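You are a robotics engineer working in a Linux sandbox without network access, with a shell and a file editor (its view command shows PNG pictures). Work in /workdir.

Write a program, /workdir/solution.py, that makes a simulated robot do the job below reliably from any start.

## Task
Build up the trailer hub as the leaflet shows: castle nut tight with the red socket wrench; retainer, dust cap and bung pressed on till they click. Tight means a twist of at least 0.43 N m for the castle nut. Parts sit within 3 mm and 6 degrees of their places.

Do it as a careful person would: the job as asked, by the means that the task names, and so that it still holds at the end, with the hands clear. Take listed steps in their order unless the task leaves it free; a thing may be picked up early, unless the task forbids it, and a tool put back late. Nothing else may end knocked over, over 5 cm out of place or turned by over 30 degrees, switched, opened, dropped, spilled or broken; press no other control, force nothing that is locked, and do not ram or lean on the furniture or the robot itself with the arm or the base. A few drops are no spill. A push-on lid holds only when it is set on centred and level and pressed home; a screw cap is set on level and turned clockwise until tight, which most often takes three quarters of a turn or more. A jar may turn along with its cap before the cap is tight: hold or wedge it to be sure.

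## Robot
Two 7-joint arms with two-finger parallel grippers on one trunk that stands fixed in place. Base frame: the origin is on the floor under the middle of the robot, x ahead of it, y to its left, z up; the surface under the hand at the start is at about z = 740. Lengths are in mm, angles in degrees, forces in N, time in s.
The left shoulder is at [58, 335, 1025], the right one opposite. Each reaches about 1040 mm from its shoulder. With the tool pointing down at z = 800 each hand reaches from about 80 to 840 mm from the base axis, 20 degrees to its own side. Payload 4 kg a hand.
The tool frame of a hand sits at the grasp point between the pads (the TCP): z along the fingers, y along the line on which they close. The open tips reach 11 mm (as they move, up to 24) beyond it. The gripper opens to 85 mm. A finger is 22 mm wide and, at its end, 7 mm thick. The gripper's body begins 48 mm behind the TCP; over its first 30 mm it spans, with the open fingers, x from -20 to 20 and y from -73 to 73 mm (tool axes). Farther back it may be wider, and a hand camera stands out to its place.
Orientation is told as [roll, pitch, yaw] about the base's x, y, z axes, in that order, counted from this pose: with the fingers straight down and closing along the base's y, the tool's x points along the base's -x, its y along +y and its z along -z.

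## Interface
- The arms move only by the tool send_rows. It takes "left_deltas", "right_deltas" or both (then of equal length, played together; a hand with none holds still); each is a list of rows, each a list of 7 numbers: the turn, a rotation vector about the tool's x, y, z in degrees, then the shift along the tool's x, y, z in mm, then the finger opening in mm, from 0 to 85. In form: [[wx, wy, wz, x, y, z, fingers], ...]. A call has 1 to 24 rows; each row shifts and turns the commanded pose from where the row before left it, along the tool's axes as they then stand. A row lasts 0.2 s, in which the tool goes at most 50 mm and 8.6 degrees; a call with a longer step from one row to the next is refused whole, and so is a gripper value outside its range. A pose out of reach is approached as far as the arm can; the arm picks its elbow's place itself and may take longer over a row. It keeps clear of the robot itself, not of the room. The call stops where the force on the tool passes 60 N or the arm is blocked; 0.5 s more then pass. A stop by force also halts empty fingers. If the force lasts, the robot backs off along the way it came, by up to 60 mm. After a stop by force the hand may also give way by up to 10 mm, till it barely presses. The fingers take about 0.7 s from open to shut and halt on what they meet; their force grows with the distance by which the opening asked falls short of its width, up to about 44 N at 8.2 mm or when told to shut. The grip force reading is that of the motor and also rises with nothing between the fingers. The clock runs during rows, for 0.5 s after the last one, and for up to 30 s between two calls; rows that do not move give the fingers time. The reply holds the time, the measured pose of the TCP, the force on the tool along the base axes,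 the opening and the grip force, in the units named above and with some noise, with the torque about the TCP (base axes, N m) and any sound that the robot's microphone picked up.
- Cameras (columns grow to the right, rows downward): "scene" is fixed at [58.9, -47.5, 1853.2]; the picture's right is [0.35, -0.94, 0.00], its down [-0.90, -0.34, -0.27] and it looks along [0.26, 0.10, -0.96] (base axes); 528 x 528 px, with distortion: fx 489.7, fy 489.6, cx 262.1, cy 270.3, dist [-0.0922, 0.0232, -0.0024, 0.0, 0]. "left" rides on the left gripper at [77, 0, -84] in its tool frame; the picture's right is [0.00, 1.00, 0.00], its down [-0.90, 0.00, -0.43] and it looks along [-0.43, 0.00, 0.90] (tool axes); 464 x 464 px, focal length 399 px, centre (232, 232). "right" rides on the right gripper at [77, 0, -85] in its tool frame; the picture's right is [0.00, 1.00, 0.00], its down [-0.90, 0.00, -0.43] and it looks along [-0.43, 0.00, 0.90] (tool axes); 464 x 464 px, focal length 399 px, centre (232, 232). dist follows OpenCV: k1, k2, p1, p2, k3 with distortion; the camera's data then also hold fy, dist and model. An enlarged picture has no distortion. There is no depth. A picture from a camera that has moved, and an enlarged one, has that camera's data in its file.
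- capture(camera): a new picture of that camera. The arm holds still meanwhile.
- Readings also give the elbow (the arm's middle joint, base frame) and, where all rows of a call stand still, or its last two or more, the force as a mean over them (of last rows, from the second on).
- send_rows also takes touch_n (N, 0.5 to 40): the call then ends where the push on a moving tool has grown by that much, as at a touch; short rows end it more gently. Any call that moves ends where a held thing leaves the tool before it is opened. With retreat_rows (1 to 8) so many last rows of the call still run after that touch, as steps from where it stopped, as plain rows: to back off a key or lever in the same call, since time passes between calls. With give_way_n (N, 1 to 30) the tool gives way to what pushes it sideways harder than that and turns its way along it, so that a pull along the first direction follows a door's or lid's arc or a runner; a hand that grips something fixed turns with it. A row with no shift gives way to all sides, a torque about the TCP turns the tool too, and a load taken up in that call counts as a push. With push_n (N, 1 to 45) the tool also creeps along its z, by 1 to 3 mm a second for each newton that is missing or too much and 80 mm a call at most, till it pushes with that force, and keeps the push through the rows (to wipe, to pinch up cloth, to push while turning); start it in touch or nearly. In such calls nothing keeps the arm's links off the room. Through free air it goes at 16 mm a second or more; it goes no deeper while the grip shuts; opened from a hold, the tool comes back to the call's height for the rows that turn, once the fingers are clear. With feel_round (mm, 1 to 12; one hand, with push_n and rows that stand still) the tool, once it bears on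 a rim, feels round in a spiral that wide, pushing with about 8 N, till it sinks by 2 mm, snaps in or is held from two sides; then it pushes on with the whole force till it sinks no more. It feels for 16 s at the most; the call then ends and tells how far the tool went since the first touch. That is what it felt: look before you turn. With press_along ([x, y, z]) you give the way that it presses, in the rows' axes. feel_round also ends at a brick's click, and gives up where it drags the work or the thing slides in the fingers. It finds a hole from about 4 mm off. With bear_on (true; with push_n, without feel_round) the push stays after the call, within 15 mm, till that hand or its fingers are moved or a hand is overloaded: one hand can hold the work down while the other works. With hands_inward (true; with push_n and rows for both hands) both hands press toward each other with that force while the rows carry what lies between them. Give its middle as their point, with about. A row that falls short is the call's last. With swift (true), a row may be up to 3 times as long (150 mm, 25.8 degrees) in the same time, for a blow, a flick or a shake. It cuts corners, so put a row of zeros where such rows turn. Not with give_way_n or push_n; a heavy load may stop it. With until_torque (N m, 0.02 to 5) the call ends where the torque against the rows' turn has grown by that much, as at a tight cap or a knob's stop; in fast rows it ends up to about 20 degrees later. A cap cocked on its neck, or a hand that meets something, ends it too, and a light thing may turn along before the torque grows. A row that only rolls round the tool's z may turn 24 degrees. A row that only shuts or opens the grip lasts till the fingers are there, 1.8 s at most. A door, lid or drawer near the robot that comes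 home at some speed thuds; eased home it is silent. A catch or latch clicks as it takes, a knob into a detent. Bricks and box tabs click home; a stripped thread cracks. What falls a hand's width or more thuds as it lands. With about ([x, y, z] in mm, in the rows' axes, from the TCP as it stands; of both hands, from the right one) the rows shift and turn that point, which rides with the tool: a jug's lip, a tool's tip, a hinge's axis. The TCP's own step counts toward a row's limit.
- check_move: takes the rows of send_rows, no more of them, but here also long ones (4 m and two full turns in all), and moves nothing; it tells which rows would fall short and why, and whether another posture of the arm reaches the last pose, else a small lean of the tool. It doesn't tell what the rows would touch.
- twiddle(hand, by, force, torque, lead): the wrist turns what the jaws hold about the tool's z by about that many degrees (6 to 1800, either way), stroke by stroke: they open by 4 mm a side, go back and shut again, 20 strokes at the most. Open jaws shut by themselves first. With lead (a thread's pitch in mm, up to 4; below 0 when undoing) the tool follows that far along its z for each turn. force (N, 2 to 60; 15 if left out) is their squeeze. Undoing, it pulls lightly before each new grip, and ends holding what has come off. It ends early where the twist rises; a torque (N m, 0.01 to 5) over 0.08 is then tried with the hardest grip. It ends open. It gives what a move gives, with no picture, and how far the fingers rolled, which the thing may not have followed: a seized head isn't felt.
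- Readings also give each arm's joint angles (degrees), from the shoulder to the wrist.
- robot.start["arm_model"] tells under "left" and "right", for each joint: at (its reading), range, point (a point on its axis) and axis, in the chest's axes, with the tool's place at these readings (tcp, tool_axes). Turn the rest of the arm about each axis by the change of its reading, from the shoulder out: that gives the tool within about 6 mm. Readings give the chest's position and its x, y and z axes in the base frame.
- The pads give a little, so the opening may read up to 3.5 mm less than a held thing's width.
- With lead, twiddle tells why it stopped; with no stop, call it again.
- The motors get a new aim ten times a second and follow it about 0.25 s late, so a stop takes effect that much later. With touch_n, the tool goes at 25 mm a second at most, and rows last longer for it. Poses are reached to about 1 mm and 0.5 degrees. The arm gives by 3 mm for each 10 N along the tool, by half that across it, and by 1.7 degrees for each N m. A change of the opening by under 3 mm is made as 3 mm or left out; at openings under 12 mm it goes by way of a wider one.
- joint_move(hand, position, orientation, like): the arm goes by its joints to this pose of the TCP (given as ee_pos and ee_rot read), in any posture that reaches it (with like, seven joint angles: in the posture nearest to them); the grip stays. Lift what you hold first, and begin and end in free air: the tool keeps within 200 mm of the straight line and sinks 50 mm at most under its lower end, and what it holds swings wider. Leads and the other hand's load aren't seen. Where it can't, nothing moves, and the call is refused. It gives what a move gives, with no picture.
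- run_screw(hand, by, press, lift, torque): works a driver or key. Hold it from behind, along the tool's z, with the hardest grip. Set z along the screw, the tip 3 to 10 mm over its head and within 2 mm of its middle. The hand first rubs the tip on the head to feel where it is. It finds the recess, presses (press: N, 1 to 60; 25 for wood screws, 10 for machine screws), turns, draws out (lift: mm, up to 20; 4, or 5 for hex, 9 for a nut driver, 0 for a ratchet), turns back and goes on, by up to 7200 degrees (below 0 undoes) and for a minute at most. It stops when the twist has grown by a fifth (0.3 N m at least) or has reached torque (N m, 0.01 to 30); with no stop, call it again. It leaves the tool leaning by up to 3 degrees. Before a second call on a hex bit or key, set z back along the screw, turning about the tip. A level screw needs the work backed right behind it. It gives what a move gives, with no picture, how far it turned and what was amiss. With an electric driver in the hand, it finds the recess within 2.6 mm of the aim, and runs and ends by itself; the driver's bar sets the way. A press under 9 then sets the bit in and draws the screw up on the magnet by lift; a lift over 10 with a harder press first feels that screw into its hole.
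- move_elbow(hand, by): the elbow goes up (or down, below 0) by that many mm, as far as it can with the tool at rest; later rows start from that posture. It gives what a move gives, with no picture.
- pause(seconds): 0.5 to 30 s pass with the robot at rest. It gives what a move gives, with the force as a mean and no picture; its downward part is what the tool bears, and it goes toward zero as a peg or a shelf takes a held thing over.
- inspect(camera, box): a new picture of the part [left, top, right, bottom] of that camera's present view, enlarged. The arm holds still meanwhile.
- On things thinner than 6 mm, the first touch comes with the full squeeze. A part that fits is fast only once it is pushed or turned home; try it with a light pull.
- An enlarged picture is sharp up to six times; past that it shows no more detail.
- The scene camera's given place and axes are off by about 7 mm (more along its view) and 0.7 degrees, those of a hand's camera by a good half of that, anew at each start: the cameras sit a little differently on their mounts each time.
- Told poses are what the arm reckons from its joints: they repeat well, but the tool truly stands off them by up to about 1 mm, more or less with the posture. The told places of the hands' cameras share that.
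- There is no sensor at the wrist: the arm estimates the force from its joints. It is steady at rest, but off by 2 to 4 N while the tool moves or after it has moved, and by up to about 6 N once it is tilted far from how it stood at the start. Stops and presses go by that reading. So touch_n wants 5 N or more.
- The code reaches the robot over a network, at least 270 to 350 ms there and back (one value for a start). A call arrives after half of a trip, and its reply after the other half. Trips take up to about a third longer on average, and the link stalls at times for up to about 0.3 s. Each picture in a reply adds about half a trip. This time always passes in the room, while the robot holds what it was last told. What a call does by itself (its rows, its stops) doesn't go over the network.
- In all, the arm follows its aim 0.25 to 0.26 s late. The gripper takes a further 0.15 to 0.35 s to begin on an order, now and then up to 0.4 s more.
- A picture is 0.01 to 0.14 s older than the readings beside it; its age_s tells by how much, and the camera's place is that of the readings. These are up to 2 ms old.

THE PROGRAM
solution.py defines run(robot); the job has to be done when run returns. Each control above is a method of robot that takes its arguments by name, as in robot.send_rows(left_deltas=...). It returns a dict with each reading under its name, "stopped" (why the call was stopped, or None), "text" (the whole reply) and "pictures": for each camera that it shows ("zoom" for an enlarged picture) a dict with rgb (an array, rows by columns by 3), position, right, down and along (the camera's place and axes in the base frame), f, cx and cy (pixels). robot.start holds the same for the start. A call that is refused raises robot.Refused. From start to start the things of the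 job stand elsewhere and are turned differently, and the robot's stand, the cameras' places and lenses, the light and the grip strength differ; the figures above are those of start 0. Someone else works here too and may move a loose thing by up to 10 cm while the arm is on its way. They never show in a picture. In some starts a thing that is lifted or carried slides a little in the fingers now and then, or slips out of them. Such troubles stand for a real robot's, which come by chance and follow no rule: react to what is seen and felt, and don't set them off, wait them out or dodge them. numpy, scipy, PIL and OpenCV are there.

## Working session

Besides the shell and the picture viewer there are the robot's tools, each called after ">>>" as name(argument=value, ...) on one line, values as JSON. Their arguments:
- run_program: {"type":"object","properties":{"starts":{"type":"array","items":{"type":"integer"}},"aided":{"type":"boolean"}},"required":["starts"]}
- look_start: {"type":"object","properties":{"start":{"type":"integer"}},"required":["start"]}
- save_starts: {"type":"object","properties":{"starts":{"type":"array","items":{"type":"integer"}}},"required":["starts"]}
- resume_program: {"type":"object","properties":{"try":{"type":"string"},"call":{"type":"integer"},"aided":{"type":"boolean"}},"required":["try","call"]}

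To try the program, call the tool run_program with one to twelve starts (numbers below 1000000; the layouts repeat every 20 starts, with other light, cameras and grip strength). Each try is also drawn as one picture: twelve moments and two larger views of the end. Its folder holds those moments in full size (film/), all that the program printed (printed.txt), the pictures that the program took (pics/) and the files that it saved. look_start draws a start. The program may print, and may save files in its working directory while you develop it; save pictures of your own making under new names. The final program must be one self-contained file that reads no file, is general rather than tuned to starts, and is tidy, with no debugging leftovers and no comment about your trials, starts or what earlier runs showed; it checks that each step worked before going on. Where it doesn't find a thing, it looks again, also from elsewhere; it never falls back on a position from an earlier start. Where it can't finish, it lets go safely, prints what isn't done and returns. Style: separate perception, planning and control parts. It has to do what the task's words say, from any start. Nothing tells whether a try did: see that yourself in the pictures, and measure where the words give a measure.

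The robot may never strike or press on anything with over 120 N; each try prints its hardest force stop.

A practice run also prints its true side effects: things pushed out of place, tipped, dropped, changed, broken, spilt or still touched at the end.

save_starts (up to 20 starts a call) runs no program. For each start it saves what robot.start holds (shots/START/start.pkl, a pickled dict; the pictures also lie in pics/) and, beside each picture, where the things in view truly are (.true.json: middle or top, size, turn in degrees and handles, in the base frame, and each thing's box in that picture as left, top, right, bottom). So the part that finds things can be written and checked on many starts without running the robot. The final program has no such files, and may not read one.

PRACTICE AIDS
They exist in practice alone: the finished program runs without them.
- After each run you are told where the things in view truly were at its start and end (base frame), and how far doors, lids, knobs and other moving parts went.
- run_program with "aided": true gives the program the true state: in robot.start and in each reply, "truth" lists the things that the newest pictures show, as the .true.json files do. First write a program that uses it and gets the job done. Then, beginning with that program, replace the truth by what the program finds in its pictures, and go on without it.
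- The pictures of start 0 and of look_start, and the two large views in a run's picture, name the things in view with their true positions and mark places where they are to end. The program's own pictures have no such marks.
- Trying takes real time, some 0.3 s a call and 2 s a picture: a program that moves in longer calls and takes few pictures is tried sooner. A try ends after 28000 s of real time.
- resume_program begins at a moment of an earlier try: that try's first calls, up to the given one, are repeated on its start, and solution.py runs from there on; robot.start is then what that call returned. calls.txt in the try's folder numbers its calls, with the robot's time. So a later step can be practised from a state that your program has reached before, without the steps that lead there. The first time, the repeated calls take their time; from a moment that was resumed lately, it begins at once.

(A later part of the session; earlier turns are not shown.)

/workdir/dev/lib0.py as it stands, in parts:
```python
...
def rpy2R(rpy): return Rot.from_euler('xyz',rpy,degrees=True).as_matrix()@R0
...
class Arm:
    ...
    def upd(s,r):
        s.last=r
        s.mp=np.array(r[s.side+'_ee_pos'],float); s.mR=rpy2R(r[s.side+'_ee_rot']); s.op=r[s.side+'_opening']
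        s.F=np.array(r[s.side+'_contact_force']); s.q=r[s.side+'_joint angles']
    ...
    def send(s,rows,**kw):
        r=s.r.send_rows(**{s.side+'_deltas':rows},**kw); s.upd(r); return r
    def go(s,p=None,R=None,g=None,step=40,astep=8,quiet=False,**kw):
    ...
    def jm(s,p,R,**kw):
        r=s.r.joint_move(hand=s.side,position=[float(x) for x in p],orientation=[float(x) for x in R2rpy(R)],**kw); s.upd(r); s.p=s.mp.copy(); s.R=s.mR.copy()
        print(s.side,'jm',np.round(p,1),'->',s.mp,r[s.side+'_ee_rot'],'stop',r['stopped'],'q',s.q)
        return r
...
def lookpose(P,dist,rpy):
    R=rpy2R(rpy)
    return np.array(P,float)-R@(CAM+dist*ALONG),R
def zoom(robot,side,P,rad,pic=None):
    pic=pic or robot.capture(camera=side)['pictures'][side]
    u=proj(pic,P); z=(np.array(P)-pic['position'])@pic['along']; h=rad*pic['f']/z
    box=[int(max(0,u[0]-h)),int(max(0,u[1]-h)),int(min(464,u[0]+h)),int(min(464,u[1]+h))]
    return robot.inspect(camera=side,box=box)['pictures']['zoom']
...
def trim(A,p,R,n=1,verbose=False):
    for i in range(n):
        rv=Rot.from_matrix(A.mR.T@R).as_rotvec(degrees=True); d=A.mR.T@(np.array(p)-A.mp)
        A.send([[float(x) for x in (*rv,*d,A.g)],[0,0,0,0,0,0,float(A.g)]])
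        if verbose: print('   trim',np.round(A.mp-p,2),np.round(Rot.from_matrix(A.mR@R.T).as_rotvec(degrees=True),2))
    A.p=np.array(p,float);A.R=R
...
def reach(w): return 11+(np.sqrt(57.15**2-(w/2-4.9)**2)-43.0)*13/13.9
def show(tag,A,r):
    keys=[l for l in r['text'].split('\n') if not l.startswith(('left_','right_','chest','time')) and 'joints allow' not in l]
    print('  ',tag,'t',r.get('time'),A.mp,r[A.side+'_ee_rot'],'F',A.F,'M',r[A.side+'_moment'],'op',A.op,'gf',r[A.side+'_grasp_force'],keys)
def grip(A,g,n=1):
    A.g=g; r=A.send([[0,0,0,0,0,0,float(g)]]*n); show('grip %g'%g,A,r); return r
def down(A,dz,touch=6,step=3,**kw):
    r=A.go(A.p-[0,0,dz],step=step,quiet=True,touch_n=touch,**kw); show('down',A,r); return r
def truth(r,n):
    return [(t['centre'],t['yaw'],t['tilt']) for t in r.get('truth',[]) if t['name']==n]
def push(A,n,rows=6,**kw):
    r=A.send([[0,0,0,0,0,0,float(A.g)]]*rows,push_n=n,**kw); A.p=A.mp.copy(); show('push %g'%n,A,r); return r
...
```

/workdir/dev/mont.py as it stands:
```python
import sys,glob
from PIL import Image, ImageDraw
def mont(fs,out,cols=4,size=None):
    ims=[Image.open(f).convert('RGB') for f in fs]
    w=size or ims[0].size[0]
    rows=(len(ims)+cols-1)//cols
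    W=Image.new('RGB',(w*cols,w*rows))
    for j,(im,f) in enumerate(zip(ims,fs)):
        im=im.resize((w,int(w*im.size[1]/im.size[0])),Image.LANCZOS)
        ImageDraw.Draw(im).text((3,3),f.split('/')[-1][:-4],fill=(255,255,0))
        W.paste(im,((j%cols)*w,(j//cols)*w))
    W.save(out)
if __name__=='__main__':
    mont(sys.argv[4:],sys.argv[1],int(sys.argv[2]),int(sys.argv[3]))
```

View /workdir/pics/m.png

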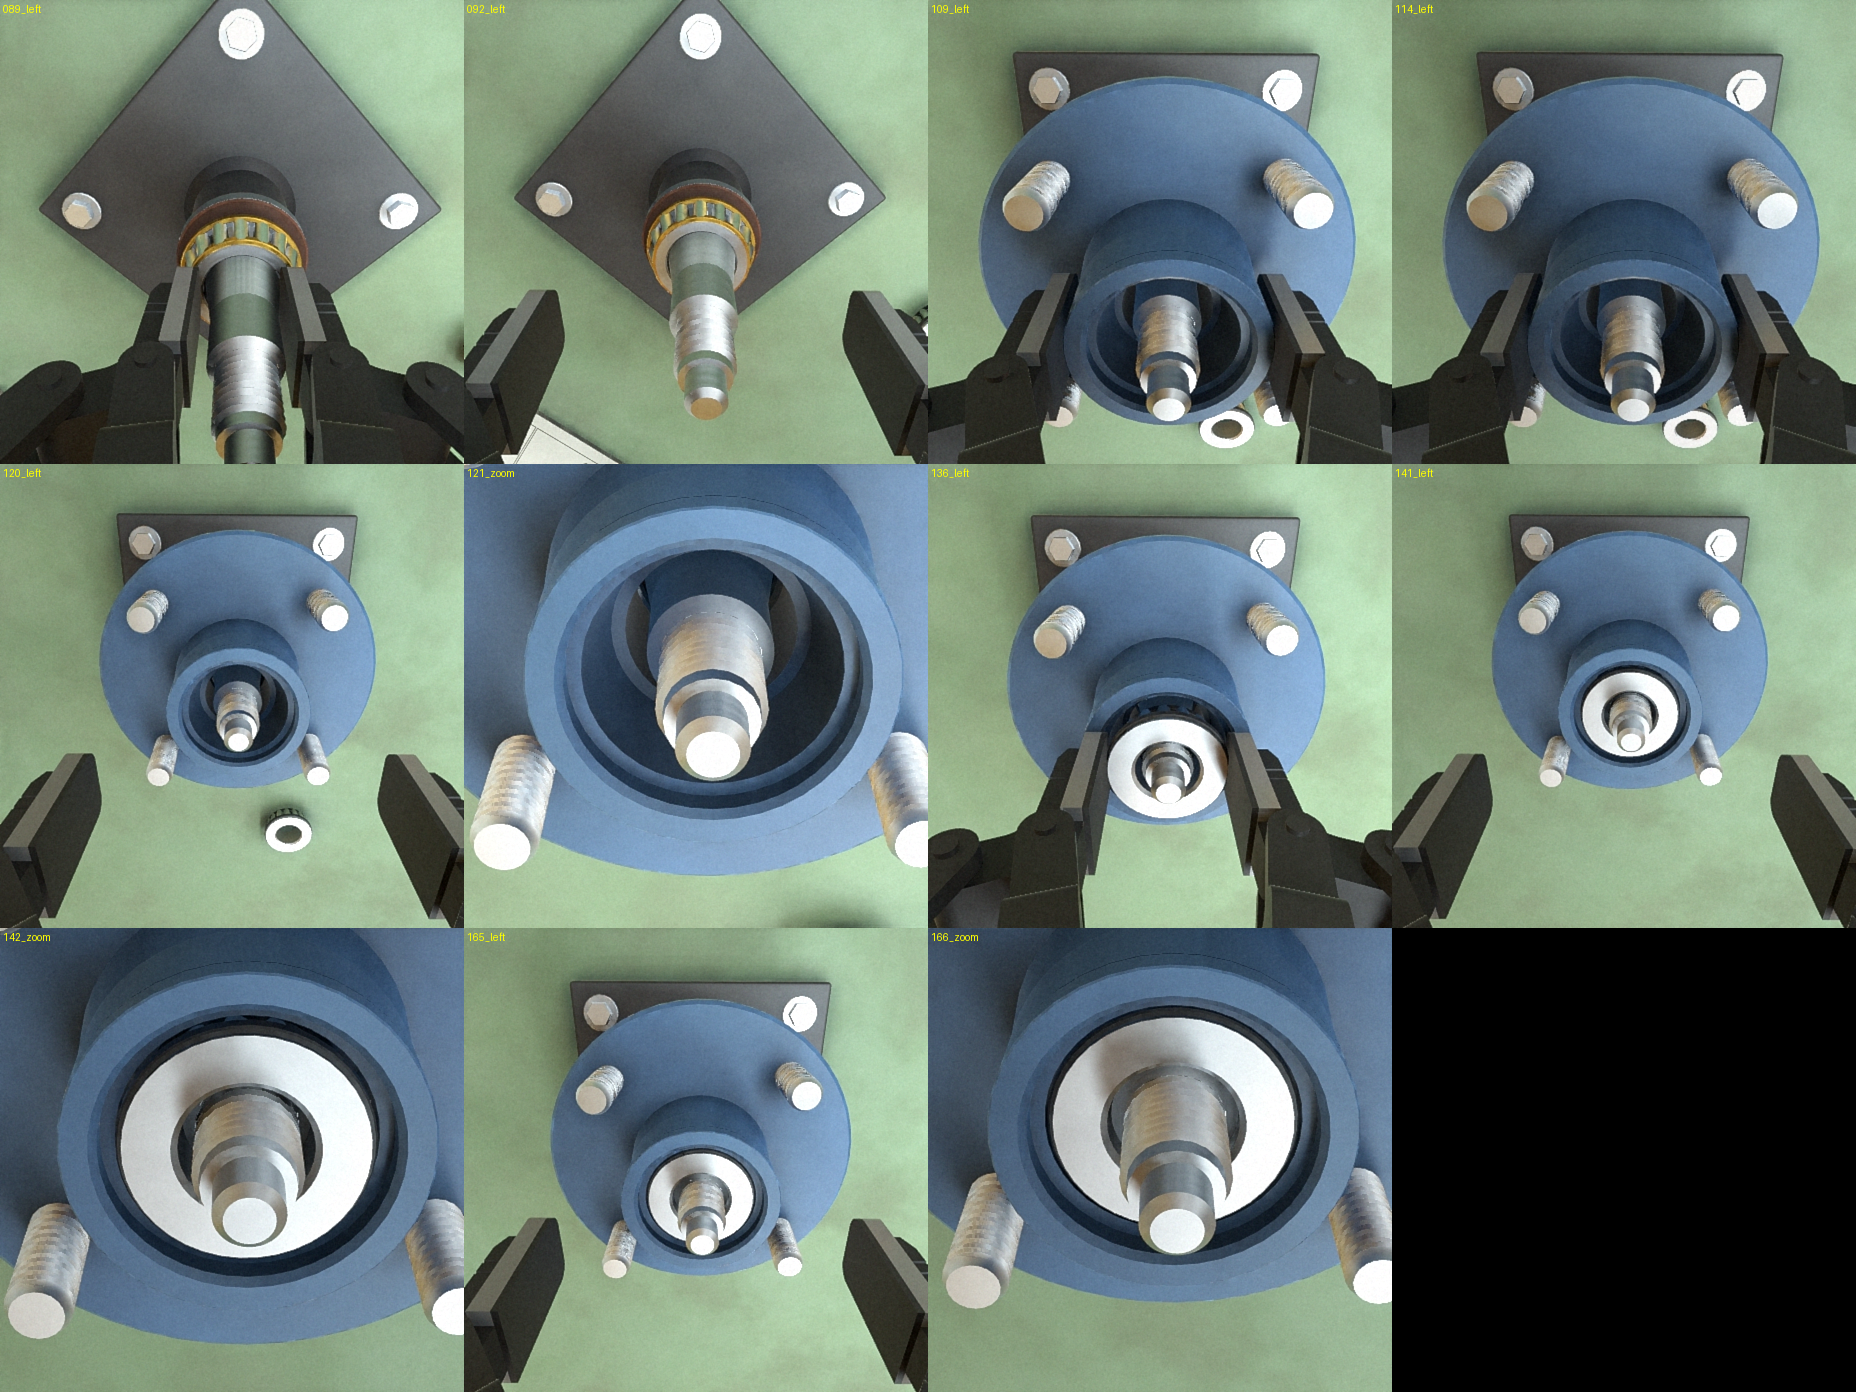

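```bash
cd /workdir; cat dev/lib0.py > solution.py; cat >> solution.py <<'EOF'
def run(robot):
    A=Arm(robot,'left'); A.g=50
    S=np.array([529.7,-0.35,0]); R=rpy2R([0,0,45])
    def tr(*ns):
        r=robot.capture(camera='left'); print([(n,truth(r,n)) for n in ns]); return r
    A.go([S[0],S[1],862],R,quiet=True); grip(A,28); A.go([S[0],S[1],855],R,quiet=True,step=4)
    for n in (10,20,30,40,45):
        push(A,n,10); tr('large bearing')
    A.go([S[0],S[1],915],step=10,quiet=True); grip(A,85); tr('large bearing','grease seal')
EOF
```

```text
(no output)
```

>>> resume_program(try="005_start4", call=51, aided=true)

```text
start 4: the program ran to its end; ended at 105 s after 16 calls; force stops 0; side effects: none; picture: runs/009_start4/film.png
truly, at the start (base frame, mm): grease seal middle [396.0, 99.0, 744.0], turned 150.0 degrees; large bearing middle [388.0, -45.0, 747.0], turned 68.0 degrees; hub casting middle [472.0, 335.0, 775.0], turned 36.0 degrees; small bearing middle [485.0, 169.0, 747.0], turned 5.0 degrees; spindle washer middle [420.0, -140.0, 760.0], turned -90.0 degrees; castle nut middle [371.0, -218.0, 747.0], turned 163.0 degrees; nut retainer middle [573.0, -216.0, 746.0], turned 108.0 degrees; dust cap middle [481.0, -246.0, 759.0], turned -21.0 degrees; rubber bung middle [573.0, -145.0, 747.0], turned 88.0 degrees; red socket wrench middle [537.0, -368.0, 779.0], turned -104.0 degrees
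truly, at the end (base frame, mm): grease seal middle [530.0, 0.0, 795.0], turned 146.0 degrees; large bearing middle [530.0, 0.0, 806.0], turned 69.0 degrees; hub casting middle [472.0, 335.0, 775.0], turned 36.0 degrees; small bearing middle [485.0, 169.0, 747.0], turned 5.0 degrees; spindle washer middle [420.0, -140.0, 760.0], turned -90.0 degrees; castle nut middle [371.0, -218.0, 747.0], turned 163.0 degrees; nut retainer middle [573.0, -216.0, 746.0], turned 108.0 degrees; dust cap middle [481.0, -246.0, 759.0], turned -21.0 degrees; rubber bung middle [573.0, -145.0, 747.0], turned 88.0 degrees; trailer hub leaflet middle [823.0, -62.0, 873.0], turned -90.0 degrees; red socket wrench middle [537.0, -368.0, 779.0], turned -104.0 degrees
   grip 28 t 82.9 [529.7  -0.3 862.3] [0.0, 0.2, 44.7] F [ 1.4  0.5 -0.1] M [-0.18, 0.12, -0.15] op 27.9 gf 0.0 []
   push 10 t 87.0 [530.5  -0.8 851.7] [-0.2, 0.1, 44.7] F [-0.5  2.1 10.7] M [-0.14, 0.31, 0.02] op 27.9 gf 1.1 []
[('large bearing', [([530.0, -1.0, 821.0], 69.0, 0)])]
   push 20 t 90.3 [530.8  -0.8 849.3] [-0.3, 0.0, 44.7] F [-3.1  4.4 20.6] M [-0.11, 0.33, 0.04] op 28.8 gf 4.2 []
[('large bearing', [([530.0, 0.0, 818.0], 69.0, 1)])]
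   push 30 t 93.7 [531.2  -1.2 844.2] [-0.2, 0.1, 44.7] F [-6.5  6.2 30.7] M [0.03, 0.25, 0.06] op 26.4 gf 6.8 []
[('large bearing', [([530.0, 0.0, 813.0], 69.0, 1)])]
   push 40 t 97.0 [531.3  -0.8 839.6] [-0.2, 0.1, 44.7] F [-8.9  8.8 38.3] M [0.06, 0.37, 0.13] op 27.3 gf 10.1 []
[('large bearing', [([530.0, 0.0, 808.0], 69.0, 1)])]
   push 45 t 100.4 [531.1  -1.  837.8] [-0.1, 0.0, 44.7] F [-10.3  10.1  44.2] M [0.11, 0.46, 0.13] op 27.6 gf 11.0 []
[('large bearing', [([530.0, 0.0, 807.0], 69.0, 1)])]
   grip 85 t 104.3 [530.7  -0.6 837.6] [0.0, 0.1, 44.8] F [1.3 1.2 0.6] M [-0.29, 0.13, -0.01] op 84.9 gf 0.0 []
[('large bearing', [([530.0, 0.0, 806.0], 69.0, 0)]), ('grease seal', [([530.0, 0.0, 795.0], 146.0, 0)])]
```

```bash
cd /workdir; cat dev/lib0.py > solution.py; cat >> solution.py <<'EOF'
def run(robot):
    A=Arm(robot,'left'); A.g=50
    S=np.array([529.7,-0.35,0]); R=rpy2R([0,0,45])
    def tr(*ns):
        r=robot.capture(camera='left'); print([(n,truth(r,n)) for n in ns]); return r
    A.go([S[0],S[1],862],R,quiet=True); grip(A,28); A.go([S[0],S[1],855],R,quiet=True,step=4)
    for n in (10,15,20,30,40):
        rows=[[0,0,w,0,0,0,28.] for w in [0,0,5,5,5,-5,-5,-5,-5,-5,-5,5,5,5,0,0]]
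        r=A.send(rows,push_n=n); show('twist %d'%n,A,r); tr('large bearing')
    A.p=A.mp.copy()
    A.go([S[0],S[1],915],step=10,quiet=True); grip(A,85); tr('large bearing','grease seal')
EOF
```

```text
(no output)
```

>>> resume_program(try="005_start4", call=51, aided=true)

```text
start 4: the program ran to its end; ended at 111 s after 16 calls; force stops 0; side effects: none; picture: runs/010_start4/film.png
truly, at the start (base frame, mm): grease seal middle [396.0, 99.0, 744.0], turned 150.0 degrees; large bearing middle [388.0, -45.0, 747.0], turned 68.0 degrees; hub casting middle [472.0, 335.0, 775.0], turned 36.0 degrees; small bearing middle [485.0, 169.0, 747.0], turned 5.0 degrees; spindle washer middle [420.0, -140.0, 760.0], turned -90.0 degrees; castle nut middle [371.0, -218.0, 747.0], turned 163.0 degrees; nut retainer middle [573.0, -216.0, 746.0], turned 108.0 degrees; dust cap middle [481.0, -246.0, 759.0], turned -21.0 degrees; rubber bung middle [573.0, -145.0, 747.0], turned 88.0 degrees; red socket wrench middle [537.0, -368.0, 779.0], turned -104.0 degrees
truly, at the end (base frame, mm): grease seal middle [530.0, 0.0, 795.0], turned 146.0 degrees; large bearing middle [530.0, 0.0, 813.0], turned 67.0 degrees; hub casting middle [472.0, 335.0, 775.0], turned 36.0 degrees; small bearing middle [485.0, 169.0, 747.0], turned 5.0 degrees; spindle washer middle [420.0, -140.0, 760.0], turned -90.0 degrees; castle nut middle [371.0, -218.0, 747.0], turned 163.0 degrees; nut retainer middle [573.0, -216.0, 746.0], turned 108.0 degrees; dust cap middle [481.0, -246.0, 759.0], turned -21.0 degrees; rubber bung middle [573.0, -145.0, 747.0], turned 88.0 degrees; red socket wrench middle [537.0, -368.0, 779.0], turned -104.0 degrees; trailer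 hub leaflet middle [823.0, -62.0, 873.0], turned -90.0 degrees
   grip 28 t 82.9 [529.7  -0.3 862.3] [0.0, 0.2, 44.7] F [ 1.4  0.5 -0.1] M [-0.18, 0.12, -0.15] op 27.9 gf 0.0 []
   twist 10 t 88.2 [531.7  -1.4 849.3] [-0.3, 0.3, 45.0] F [ 1.4  2.1 10. ] M [-0.22, 0.28, 0.05] op 27.9 gf 0.9 []
[('large bearing', [([530.0, -1.0, 818.0], 66.0, 1)])]
   twist 15 t 93.6 [531.7  -2.5 845.7] [-0.5, 0.1, 45.0] F [-0.2  2.4 13.5] M [-0.27, 0.13, -0.09] op 28.5 gf 7.6 []
[('large bearing', [([529.0, 0.0, 816.0], 65.0, 8)])]
   twist 20 t 95.6 [531.7  -2.6 845.5] [-0.2, 0.0, 45.0] F [0.5 1.  4. ] M [-0.19, 0.06, -0.19] op 28.5 gf 0.6 ['stopped in row 3 (left hand): the held thing left the tool; the commanded pose is now the measured one']
[('large bearing', [([529.0, 0.0, 816.0], 65.0, 8)])]
   twist 30 t 100.3 [532.1  -2.9 843.5] [0.0, 0.0, 45.1] F [-4.9  6.3 29.4] M [0.37, 0.79, -0.13] op 29.4 gf 6.0 []
[('large bearing', [([530.0, 0.0, 815.0], 66.0, 8)])]
   twist 40 t 104.8 [532.3  -2.8 842.2] [0.2, 0.1, 45.3] F [-7.   7.3 39.2] M [0.48, 0.91, 0.12] op 30.1 gf 8.8 []
[('large bearing', [([530.0, 0.0, 813.0], 67.0, 7)])]
   grip 85 t 109.9 [529.1   0.4 889.5] [0.0, 0.3, 44.9] F [1.7 1.5 1.1] M [-0.3, 0.42, -0.04] op 85.2 gf 0.1 []
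[('large bearing', [([530.0, 0.0, 813.0], 67.0, 7)]), ('grease seal', [([530.0, 0.0, 795.0], 146.0, 0)])]
```

```bash
cd /workdir; cat >> dev/lib0.py <<'EOF'
def mk(robot,A,S):
    def tr(*ns):
        r=robot.capture(camera=A.side); print([(n,truth(r,n)) for n in ns]); return r
    def pick(n,xy,w,ztip,R,close=0):
        A.go([A.p[0],A.p[1],max(A.p[2],940)],quiet=True)
        A.go([*xy,940],R,g=min(85,w+20),quiet=True); tr(n)
        z=ztip+reach(w)
        A.go([*xy,z+20],quiet=True); A.go([*xy,z],step=8,quiet=True); trim(A,[*xy,z],R,1,True)
        grip(A,close)
        A.go([*xy,z+25],step=10,quiet=True); tr(n)
        A.go([*xy,940],quiet=True)
        return z
    def look(n,z=925):
        A.go([S[0],S[1],z],quiet=True,step=15); grip(A,85)
        r=tr(n)
        zoom(robot,A.side,[S[0],S[1],870],35,r['pictures'][A.side])
    return tr,pick,look
EOF
cat dev/lib0.py > solution.py; cat >> solution.py <<'EOF'
def run(robot):
    A=Arm(robot,'right')
    S=np.array([530.9,-0.74,0]); R=rpy2R([0,0,-47])
    tr,pick,look=mk(robot,A,S)
    pick('spindle washer',[421.0,-140.6],32.4,758.5,R)
    A.go([S[0],S[1],940]); A.go([S[0],S[1],912],step=10); trim(A,[S[0],S[1],912],A.R,1,True); tr('spindle washer')
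    down(A,35,6,3); tr('spindle washer'); grip(A,39); look('spindle washer')
    pick('castle nut',[371.8,-218.85],24,746,R)
    A.go([S[0],S[1],940]); A.go([S[0],S[1],918],step=10); trim(A,[S[0],S[1],918],A.R,1,True); tr('castle nut')
    down(A,35,6,3); tr('castle nut')
    for i in range(3):
        r=robot.twiddle(hand='right',by=720,lead=2,force=15); A.upd(r); show('twiddle',A,r); tr('castle nut')
    A.p=A.mp.copy();A.R=A.mR.copy(); A.g=min(85,A.op)
    look('castle nut')
EOF
```

```text
(no output)
```

>>> resume_program(try="008_start4", call=137, aided=true)

```text
start 4: the program ran to its end; ended at 430 s after 47 calls; force stops 0; side effects: none; picture: runs/011_start4/film.png
truly, at the start (base frame, mm): grease seal middle [396.0, 99.0, 744.0], turned 150.0 degrees; large bearing middle [388.0, -45.0, 747.0], turned 68.0 degrees; hub casting middle [472.0, 335.0, 775.0], turned 36.0 degrees; small bearing middle [485.0, 169.0, 747.0], turned 5.0 degrees; spindle washer middle [420.0, -140.0, 760.0], turned -90.0 degrees; castle nut middle [371.0, -218.0, 747.0], turned 163.0 degrees; nut retainer middle [573.0, -216.0, 746.0], turned 108.0 degrees; dust cap middle [481.0, -246.0, 759.0], turned -21.0 degrees; rubber bung middle [573.0, -145.0, 747.0], turned 88.0 degrees; red socket wrench middle [537.0, -368.0, 779.0], turned -104.0 degrees
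truly, at the end (base frame, mm): grease seal middle [530.0, 0.0, 794.0], turned 146.0 degrees; large bearing middle [530.0, 0.0, 806.0], turned 69.0 degrees; hub casting middle [530.0, 0.0, 825.0], turned 93.0 degrees; small bearing middle [530.0, 0.0, 848.0], turned 48.0 degrees; spindle washer middle [530.0, 0.0, 858.0], turned -98.0 degrees; castle nut middle [530.0, 0.0, 867.0], turned -98.0 degrees; nut retainer middle [573.0, -216.0, 746.0], turned 108.0 degrees; dust cap middle [481.0, -246.0, 759.0], turned -21.0 degrees; rubber bung middle [573.0, -145.0, 747.0], turned 88.0 degrees; trailer hub leaflet middle [823.0, -62.0, 873.0], turned -90.0 degrees
21  0.2 ]
[('spindle washer', [([531.0, 0.0, 891.0], -90.0, 1)])]
   down t 217.5 [530.7  -0.3 895.7] [0.1, -0.2, -46.8] F [-1.4  0.3  0.2] M [-0.16, -0.09, -0.13] op 31.9 gf 49.6 ["stopped in row 8 (right hand): the force on the tool changed by as much as was asked; the commanded pose now lies on the row's line, as far along as the tool got"]
[('spindle washer', [([530.0, 0.0, 875.0], -90.0, 1)])]
   grip 39 t 219.5 [530.7  -0.2 895.9] [0.1, -0.2, -46.8] F [-1.2  0.8  0.3] M [-0.16, -0.11, -0.13] op 38.8 gf 0.0 []
   grip 85 t 222.4 [531.6  -1.  924.9] [0.1, -0.2, -46.8] F [ 1.3 -0.2  0.2] M [-0.02, 0.26, -0.02] op 85.2 gf 0.0 []
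[('spindle washer', [([530.0, 0.0, 859.0], -94.0, 0)])]
[('castle nut', [([371.0, -218.0, 747.0], 163.0, 0)])]
   trim [0.   0.45 0.48] [ 0.14 -0.15 -0.2 ]
   grip 0 t 233.5 [ 371.8 -218.4  770.2] [0.2, 0.0, -46.8] F [-0.3  1.5 -0.1] M [-0.15, 0.0, 0.09] op 23.9 gf 49.8 []
[('castle nut', [([371.0, -218.0, 772.0], 163.0, 0)])]
right go [530.9  -0.7 940. ] -> [529.6   0.8 940.8] [0.1, -0.3, -46.9] F [ 0.  -0.1  1.4] op 23.9 stop None q [26.9, 41.9, -16.7, 66.3, 11.9, 73.3, 90.1] []
right go [530.9  -0.7 918. ] -> [529.8   0.2 918.9] [0.1, -0.3, -46.9] F [-1.   0.3  2.7] op 23.9 stop None q [26.8, 42.9, -16.6, 68.6, 12.2, 70.0, 89.8] []
   trim [-0.3  -0.16  0.2 ] [-0.06  0.21  0.1 ]
[('castle nut', [([530.0, 0.0, 895.0], 163.0, 1)])]
   down t 245.4 [530.5  -1.  900.9] [-0.1, 0.1, -46.9] F [ 0.2 -1.3  2.6] M [0.12, 0.0, 0.09] op 23.9 gf 50.4 ["stopped in row 9 (right hand): the force on the tool changed by as much as was asked; the commanded pose now lies on the row's line, as far along as the tool got"]
[('castle nut', [([530.0, 0.0, 878.0], 163.0, 0)])]
   twiddle t 295.8 [530.2  -0.2 897.4] [-0.7, -0.3, 132.6] F [-0.9  0.7  2.4] M [-0.06, -0.17, 0.02] op 36.0 gf 0.0 ['fingers rolled: 720.0', 'strokes: 5']
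[('castle nut', [([530.0, 0.0, 874.0], 162.0, 0)])]
   twiddle t 358.6 [529.6  -0.7 894.3] [-1.1, -0.4, 132.5] F [-0.9 -0.6  0.6] M [0.12, 0.09, -0.02] op 36.0 gf 0.0 ['fingers rolled: 720.0', 'strokes: 6']
[('castle nut', [([530.0, 0.0, 870.0], 163.0, 0)])]
   twiddle t 425.0 [530.3  -1.  891. ] [-1.4, 0.2, 171.0] F [-0.8 -1.9  1.3] M [0.27, -0.04, -0.05] op 36.0 gf 0.0 ['fingers rolled: 591.0', 'strokes: 6']
[('castle nut', [([530.0, 0.0, 867.0], -98.0, 0)])]
   grip 85 t 428.8 [530.5  -0.4 925. ] [-1.4, 0.2, 171.0] F [-0.3 -1.3 -0.5] M [0.17, 0.02, -0.1] op 85.2 gf 0.1 []
[('castle nut', [([530.0, 0.0, 867.0], -98.0, 0)])]
```

```bash
cd /workdir; d=$(ls -d runs/* | tail -1); echo $d; tail -1 $d/calls.txt; grep twiddle $d/calls.txt; python3 dev/mont.py pics/m.png 5 380 $(ls $d/pics/*.png | tail -15)
```

```text
runs/011_start4
184 429.6 s inspect
175 295.8 s twiddle
177 358.6 s twiddle
179 425.0 s twiddle
```

View /workdir/pics/m.png

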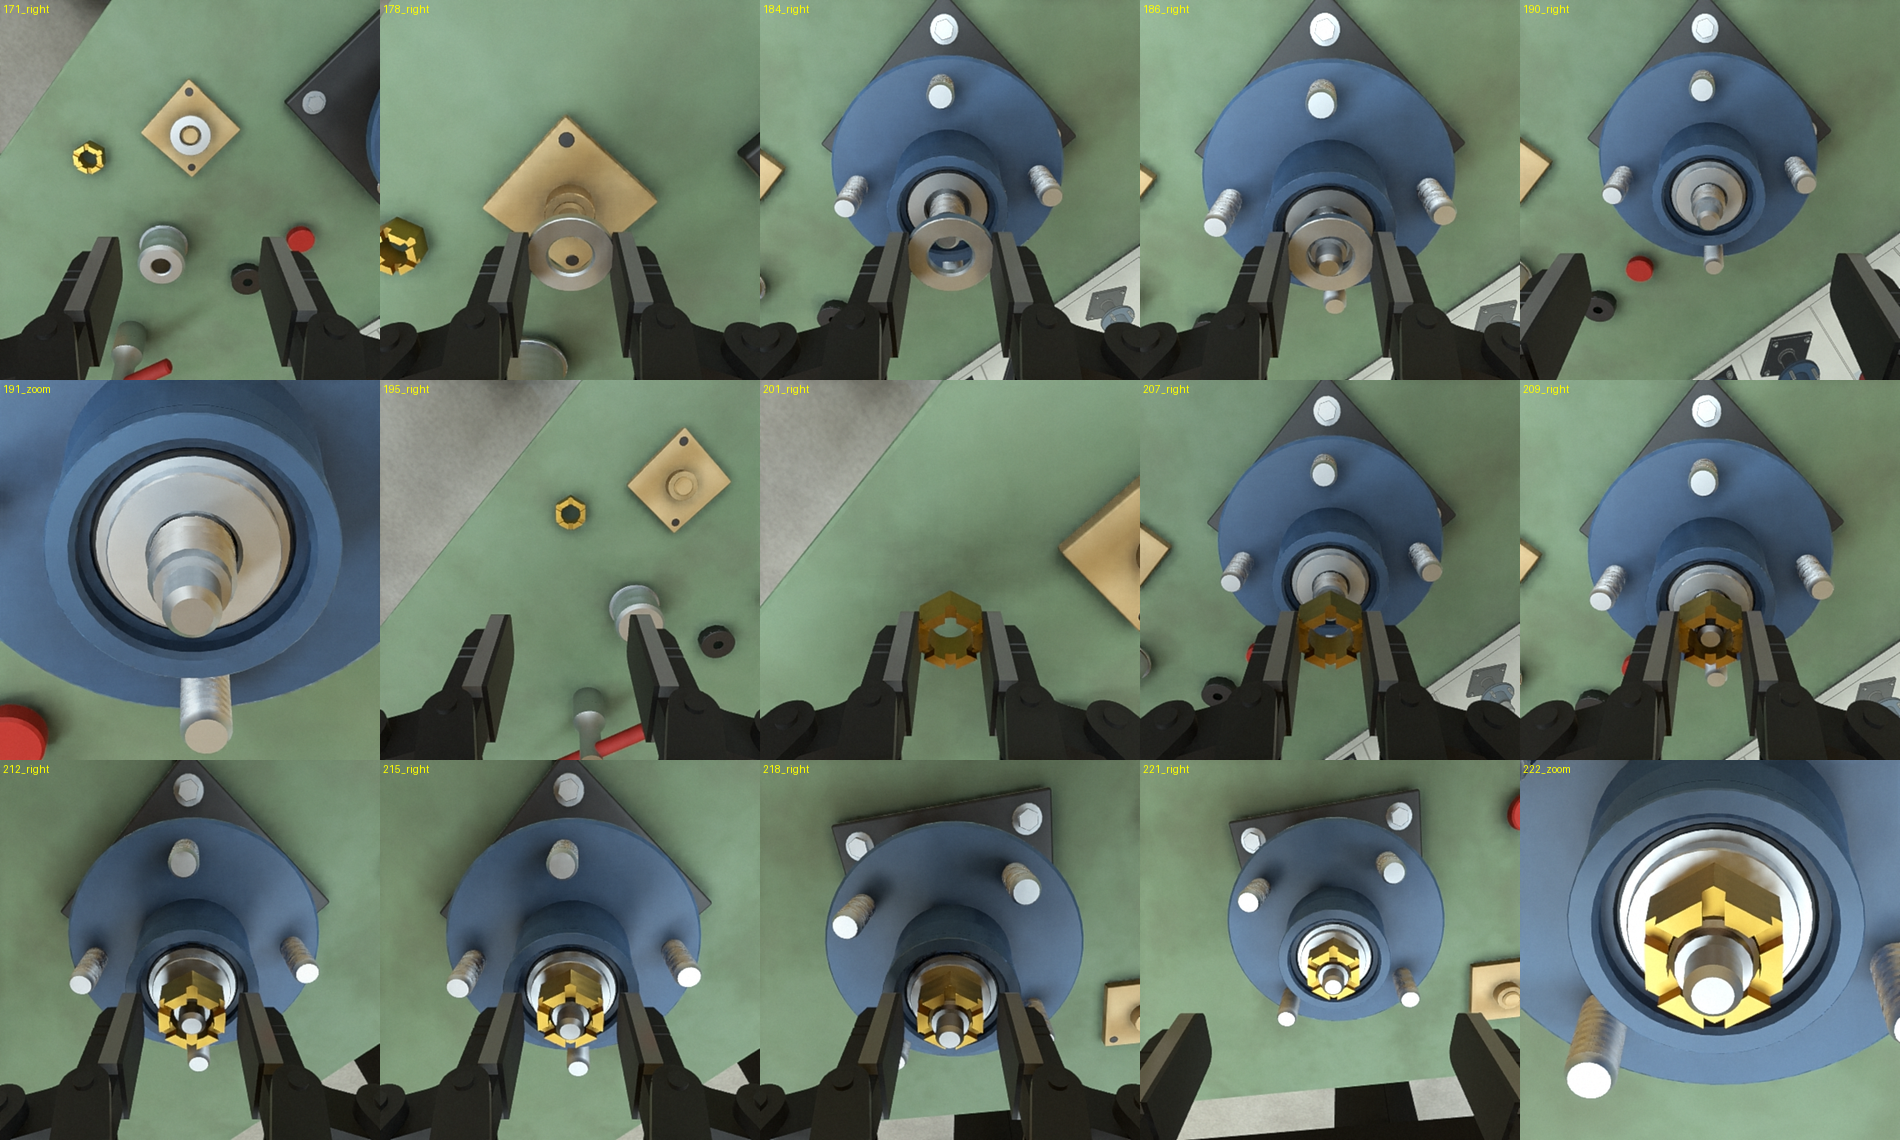

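```bash
cd /workdir; cat dev/lib0.py > solution.py; cat >> solution.py <<'EOF'
def run(robot):
    class S0: pass
    st=robot.start
    A=Arm.__new__(Arm); A.r=robot; A.side='right'; A.g=85
    A.upd(robot.pause(seconds=0.5)); A.p=A.mp.copy(); A.R=A.mR.copy()
    S=np.array([530.9,-0.74,0]); 
    tr,pick,look=mk(robot,A,S)
    A.go([S[0],S[1],980]); A.go(R=rpy2R([0,0,-100])); R=rpy2R([0,0,-104])
    z=pick('red socket wrench',[537.57,-367.88],22,790,R)
    A.go([537.57,-367.88,990]); R=rpy2R([0,0,-60]); A.go([S[0],S[1],990],R); tr('red socket wrench','castle nut')
    zz=z+(880-740)
    A.go([S[0],S[1],zz],step=10); trim(A,[S[0],S[1],zz],A.R,1,True); tr('red socket wrench','castle nut')
    r=robot.run_screw(hand='right',by=400,press=10,lift=9,torque=0.6); A.upd(r); print(r['text']); tr('red socket wrench','castle nut','spindle washer')
EOF
```

```text
(no output)
```

>>> resume_program(try="011_start4", call=184, aided=true)

```text
start 4: the program ran to its end; ended at 508 s after 21 calls; force stops 0; side effects: axle wrench is still touched; picture: runs/012_start4/film.png
truly, at the start (base frame, mm): grease seal middle [396.0, 99.0, 744.0], turned 150.0 degrees; large bearing middle [388.0, -45.0, 747.0], turned 68.0 degrees; hub casting middle [472.0, 335.0, 775.0], turned 36.0 degrees; small bearing middle [485.0, 169.0, 747.0], turned 5.0 degrees; spindle washer middle [420.0, -140.0, 760.0], turned -90.0 degrees; castle nut middle [371.0, -218.0, 747.0], turned 163.0 degrees; nut retainer middle [573.0, -216.0, 746.0], turned 108.0 degrees; dust cap middle [481.0, -246.0, 759.0], turned -21.0 degrees; rubber bung middle [573.0, -145.0, 747.0], turned 88.0 degrees; red socket wrench middle [537.0, -368.0, 779.0], turned -104.0 degrees
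truly, at the end (base frame, mm): hub casting middle [530.0, 0.0, 825.0], turned 93.0 degrees; small bearing middle [530.0, 0.0, 848.0], turned 48.0 degrees; spindle washer middle [530.0, 0.0, 858.0], turned -98.0 degrees; castle nut middle [530.0, 0.0, 867.0], turned -98.0 degrees; nut retainer middle [573.0, -216.0, 746.0], turned 108.0 degrees; dust cap middle [481.0, -246.0, 759.0], turned -21.0 degrees; rubber bung middle [573.0, -145.0, 747.0], turned 88.0 degrees; red socket wrench middle [527.0, 9.0, 923.0], turned -65.0 degrees; trailer hub leaflet middle [823.0, -62.0, 873.0], turned -90.0 degrees
right go [530.9  -0.7 980. ] -> [530.5  -1.5 979.6] [-1.4, 0.2, 171.0] F [-0.8 -2.2  2.8] op 85.2 stop None q [35.5, 38.2, 2.3, 64.0, -2.3, 76.7, -42.2] []
right go [530.9  -0.7 980. ] -> [531.4  -1.3 980.3] [-0.1, 0.1, -99.4] F [-1.3  0.2  2.2] op 85.2 stop None q [26.2, 40.7, -18.0, 61.4, 11.6, 79.6, 38.5] []
[('red socket wrench', [([537.0, -368.0, 779.0], -104.0, 0)])]
   trim [ 0.63 -0.02  0.27] [ 0.19 -0.05  0.3 ]
   grip 0 t 447.2 [ 537.3 -368.1  814.2] [0.1, 0.2, -104.2] F [ 0.6 -0.3  0.8] M [0.13, -0.04, 0.01] op 29.1 gf 50.3 []
[('red socket wrench', [([538.0, -368.0, 804.0], -104.0, 1)])]
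right go [ 537.6 -367.9  990. ] -> [ 537.1 -367.6  989.9] [0.0, 0.2, -104.2] F [ 0.2 -1.4 -2.9] op 29.1 stop None q [-15.6, 26.9, -16.8, 83.3, 7.8, 71.0, 73.8] []
right go [530.9  -0.7 990. ] -> [531.6  -1.  989.6] [0.0, -0.1, -60.1] F [-1.1 -0.7 -1.1] op 29.1 stop None q [22.3, 41.9, -27.6, 59.8, 18.3, 82.2, 73.7] []
[('red socket wrench', [([532.0, -1.0, 954.0], -60.0, 1)]), ('castle nut', [([530.0, 0.0, 867.0], -98.0, 0)])]
right go [530.9  -0.7 953.9] -> [531.7  -0.1 953.7] [0.0, -0.1, -60.1] F [-0.4  0.5 -2.3] op 29.1 stop None q [22.1, 43.2, -27.2, 64.1, 18.9, 76.8, 72.7] []
   trim [-0.2   0.74 -0.03] [-0.09 -0.05 -0.2 ]
[('red socket wrench', [([531.0, 0.0, 919.0], -60.0, 1)]), ('castle nut', [([530.0, 0.0, 867.0], -98.0, 0)])]
time: 507.0
left_ee_pos: [400.2, 350.2, 1050.0]
left_ee_rot: [-0.1, 0.2, 44.9]
left_contact_force: [0.3, 1.0, 2.0]
left_mean force: [0.24, 1.01, 2.02]
left_moment: [-0.14, 0.12, 0.0]
left_opening: 85.2
left_grasp_force: 0.0
left_joint angles: [-29.4, 6.8, -28.7, 99.6, 3.2, 74.6, 135.1]
left_elbow: [97.0, 357.9, 1443.0]
right_ee_pos: [527.0, 11.4, 958.1]
right_ee_rot: [-1.6, -10.7, -65.2]
right_contact_force: [0.0, -1.0, 5.8]
right_mean force: [-0.06, -0.86, 4.14]
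right_moment: [0.15, 0.13, 0.03]
right_opening: 29.1
right_grasp_force: 49.4
right_joint angles: [24.4, 50.4, -42.8, 56.6, 39.7, 90.6, 55.0]
right_elbow: [356.0, -204.0, 1297.0]
chest position: [-0.2, 0.1, 1024.9]
chest axes: [[1.0, 0.0, 0.0001], [0.0, 1.0, 0.0], [-0.0001, 0.0, 1.0]]
turned: 0.0
stopped: the bit has found no recess
[('red socket wrench', [([527.0, 9.0, 923.0], -65.0, 5)]), ('castle nut', [([530.0, 0.0, 867.0], -98.0, 0)]), ('spindle washer', [([530.0, 0.0, 858.0], -98.0, 0)])]
```

```bash
cd /workdir; d=$(ls -d runs/* | tail -1); echo $d; tail -8 $d/calls.txt; head -c 2500 $d/printed.txt; python3 dev/mont.py pics/m.png 5 380 $(ls $d/pics/*.png | tail -5)
```

```text
runs/012_start4
198 452.7 s send_rows
199 456.3 s send_rows
200 456.6 s capture
201 459.2 s send_rows
202 460.5 s send_rows
203 460.9 s capture
204 507.0 s run_screw
205 507.4 s capture
right go [530.9  -0.7 980. ] -> [530.5  -1.5 979.6] [-1.4, 0.2, 171.0] F [-0.8 -2.2  2.8] op 85.2 stop None q [35.5, 38.2, 2.3, 64.0, -2.3, 76.7, -42.2] []
right go [530.9  -0.7 980. ] -> [531.4  -1.3 980.3] [-0.1, 0.1, -99.4] F [-1.3  0.2  2.2] op 85.2 stop None q [26.2, 40.7, -18.0, 61.4, 11.6, 79.6, 38.5] []
[('red socket wrench', [([537.0, -368.0, 779.0], -104.0, 0)])]
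   trim [ 0.63 -0.02  0.27] [ 0.19 -0.05  0.3 ]
   grip 0 t 447.2 [ 537.3 -368.1  814.2] [0.1, 0.2, -104.2] F [ 0.6 -0.3  0.8] M [0.13, -0.04, 0.01] op 29.1 gf 50.3 []
[('red socket wrench', [([538.0, -368.0, 804.0], -104.0, 1)])]
right go [ 537.6 -367.9  990. ] -> [ 537.1 -367.6  989.9] [0.0, 0.2, -104.2] F [ 0.2 -1.4 -2.9] op 29.1 stop None q [-15.6, 26.9, -16.8, 83.3, 7.8, 71.0, 73.8] []
right go [530.9  -0.7 990. ] -> [531.6  -1.  989.6] [0.0, -0.1, -60.1] F [-1.1 -0.7 -1.1] op 29.1 stop None q [22.3, 41.9, -27.6, 59.8, 18.3, 82.2, 73.7] []
[('red socket wrench', [([532.0, -1.0, 954.0], -60.0, 1)]), ('castle nut', [([530.0, 0.0, 867.0], -98.0, 0)])]
right go [530.9  -0.7 953.9] -> [531.7  -0.1 953.7] [0.0, -0.1, -60.1] F [-0.4  0.5 -2.3] op 29.1 stop None q [22.1, 43.2, -27.2, 64.1, 18.9, 76.8, 72.7] []
   trim [-0.2   0.74 -0.03] [-0.09 -0.05 -0.2 ]
[('red socket wrench', [([531.0, 0.0, 919.0], -60.0, 1)]), ('castle nut', [([530.0, 0.0, 867.0], -98.0, 0)])]
time: 507.0
left_ee_pos: [400.2, 350.2, 1050.0]
left_ee_rot: [-0.1, 0.2, 44.9]
left_contact_force: [0.3, 1.0, 2.0]
left_mean force: [0.24, 1.01, 2.02]
left_moment: [-0.14, 0.12, 0.0]
left_opening: 85.2
left_grasp_force: 0.0
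left_joint angles: [-29.4, 6.8, -28.7, 99.6, 3.2, 74.6, 135.1]
left_elbow: [97.0, 357.9, 1443.0]
right_ee_pos: [527.0, 11.4, 958.1]
right_ee_rot: [-1.6, -10.7, -65.2]
right_contact_force: [0.0, -1.0, 5.8]
right_mean force: [-0.06, -0.86, 4.14]
right_moment: [0.15, 0.13, 0.03]
right_opening: 29.1
right_grasp_force: 49.4
right_joint angles: [24.4, 50.4, -42.8, 56.6, 39.7, 90.6, 55.0]
right_elbow: [356.0, -204.0, 1297.0]
chest position: [-0.2, 0.1, 1024.9]
chest axes: [[1.0, 0.0, 0.0001], [0.0, 1.0, 0.0], [-0.0001, 0.0, 1.0]]
turned: 0.0
stopped: the bit has found no recess
[('red socket wrench', [([527.0, 9.0, 923.0], -65.0, 5)]), ('castle nut', [([530.0, 0.0, 867.0], -98.0, 0)]), ('spindle washer', [([530.0, 0.0, 858.0], -98.0, 0)])]
```

View /workdir/pics/m.png

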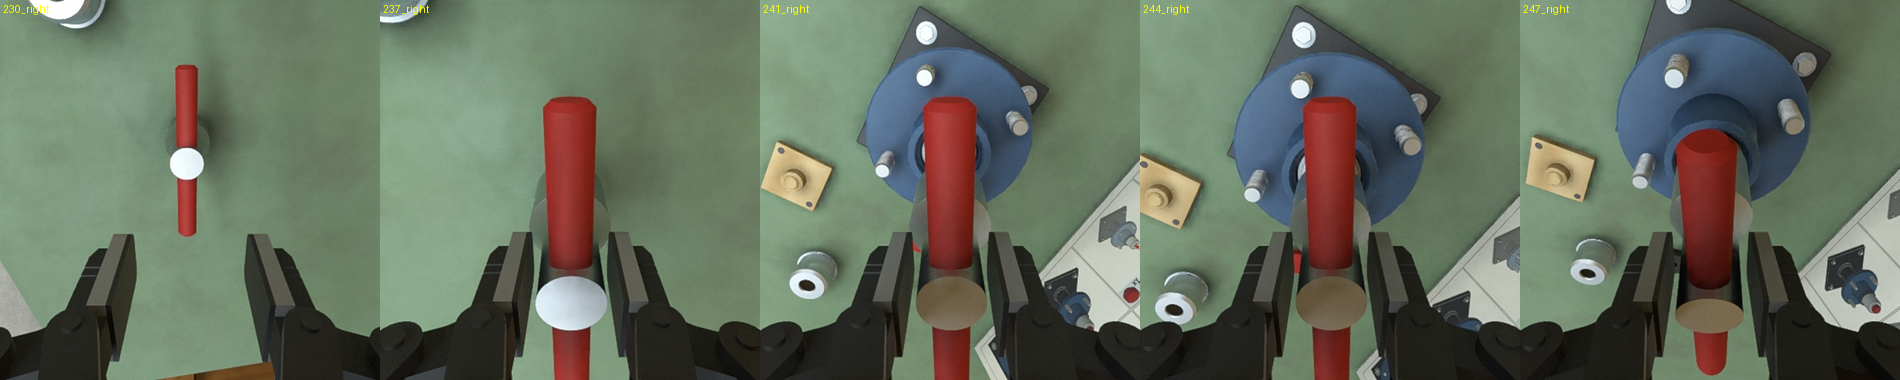

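```bash
cd /workdir; cat >> dev/lib0.py <<'EOF'
def newarm(robot,side,g=85):
    A=Arm.__new__(Arm); A.r=robot; A.side=side; A.g=g
    A.upd(robot.pause(seconds=0.5)); A.p=A.mp.copy(); A.R=A.mR.copy(); return A
EOF
cat dev/lib0.py > solution.py; cat >> solution.py <<'EOF'
def run(robot):
    A=newarm(robot,'right'); L=newarm(robot,'left')
    S=np.array([530.9,-0.74,0]); 
    tr,pick,look=mk(robot,A,S)
    P=np.array([400,-130,1050.])
    p,R=lookpose(P+[0,45,0],190,[0,-64.5,-90]); 
    L.go([400,400,1100]); L.jm(p,R)
    A.go([400,-300,1050])
    for n,xy,w,zt,yaw,off in [('red socket wrench',[537.57,-367.88],22,798,-104,58),('nut retainer',[574.3,-216.8],34,742,-47,2),('dust cap',[482.2,-246.1],44,756,-47,16),('rubber bung',[573.7,-145.75],26,747,-47,7)]:
        R=rpy2R([0,0,yaw])
        z=pick(n,xy,w,zt,R,close=0 if 'wrench' in n else w-3)
        A.go([400,-300,1000]); q=A.q
        R2=rpy2R([0,-90,90])
        R2=np.array([[0,-1,0],[0,0,1],[-1,0,0.]])@np.diag([-1,-1,1])
        A.jm(P-[0,off,0]+[0,20,0],R2)
        zoom(robot,'left',A.mp+[0,off+23,0],32)
        A.go(R=Rot.from_euler('z',30,degrees=True).as_matrix()@R2); zoom(robot,'left',A.mp+A.mR[:,2]*(off+23),32)
        A.jm([400,-300,1000],R,like=q)
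        A.go([*xy,940]); A.go([*xy,z+10]); A.go([*xy,z+.5],step=5); grip(A,w+15); A.go([*xy,940])
EOF
```

```text
(no output)
```

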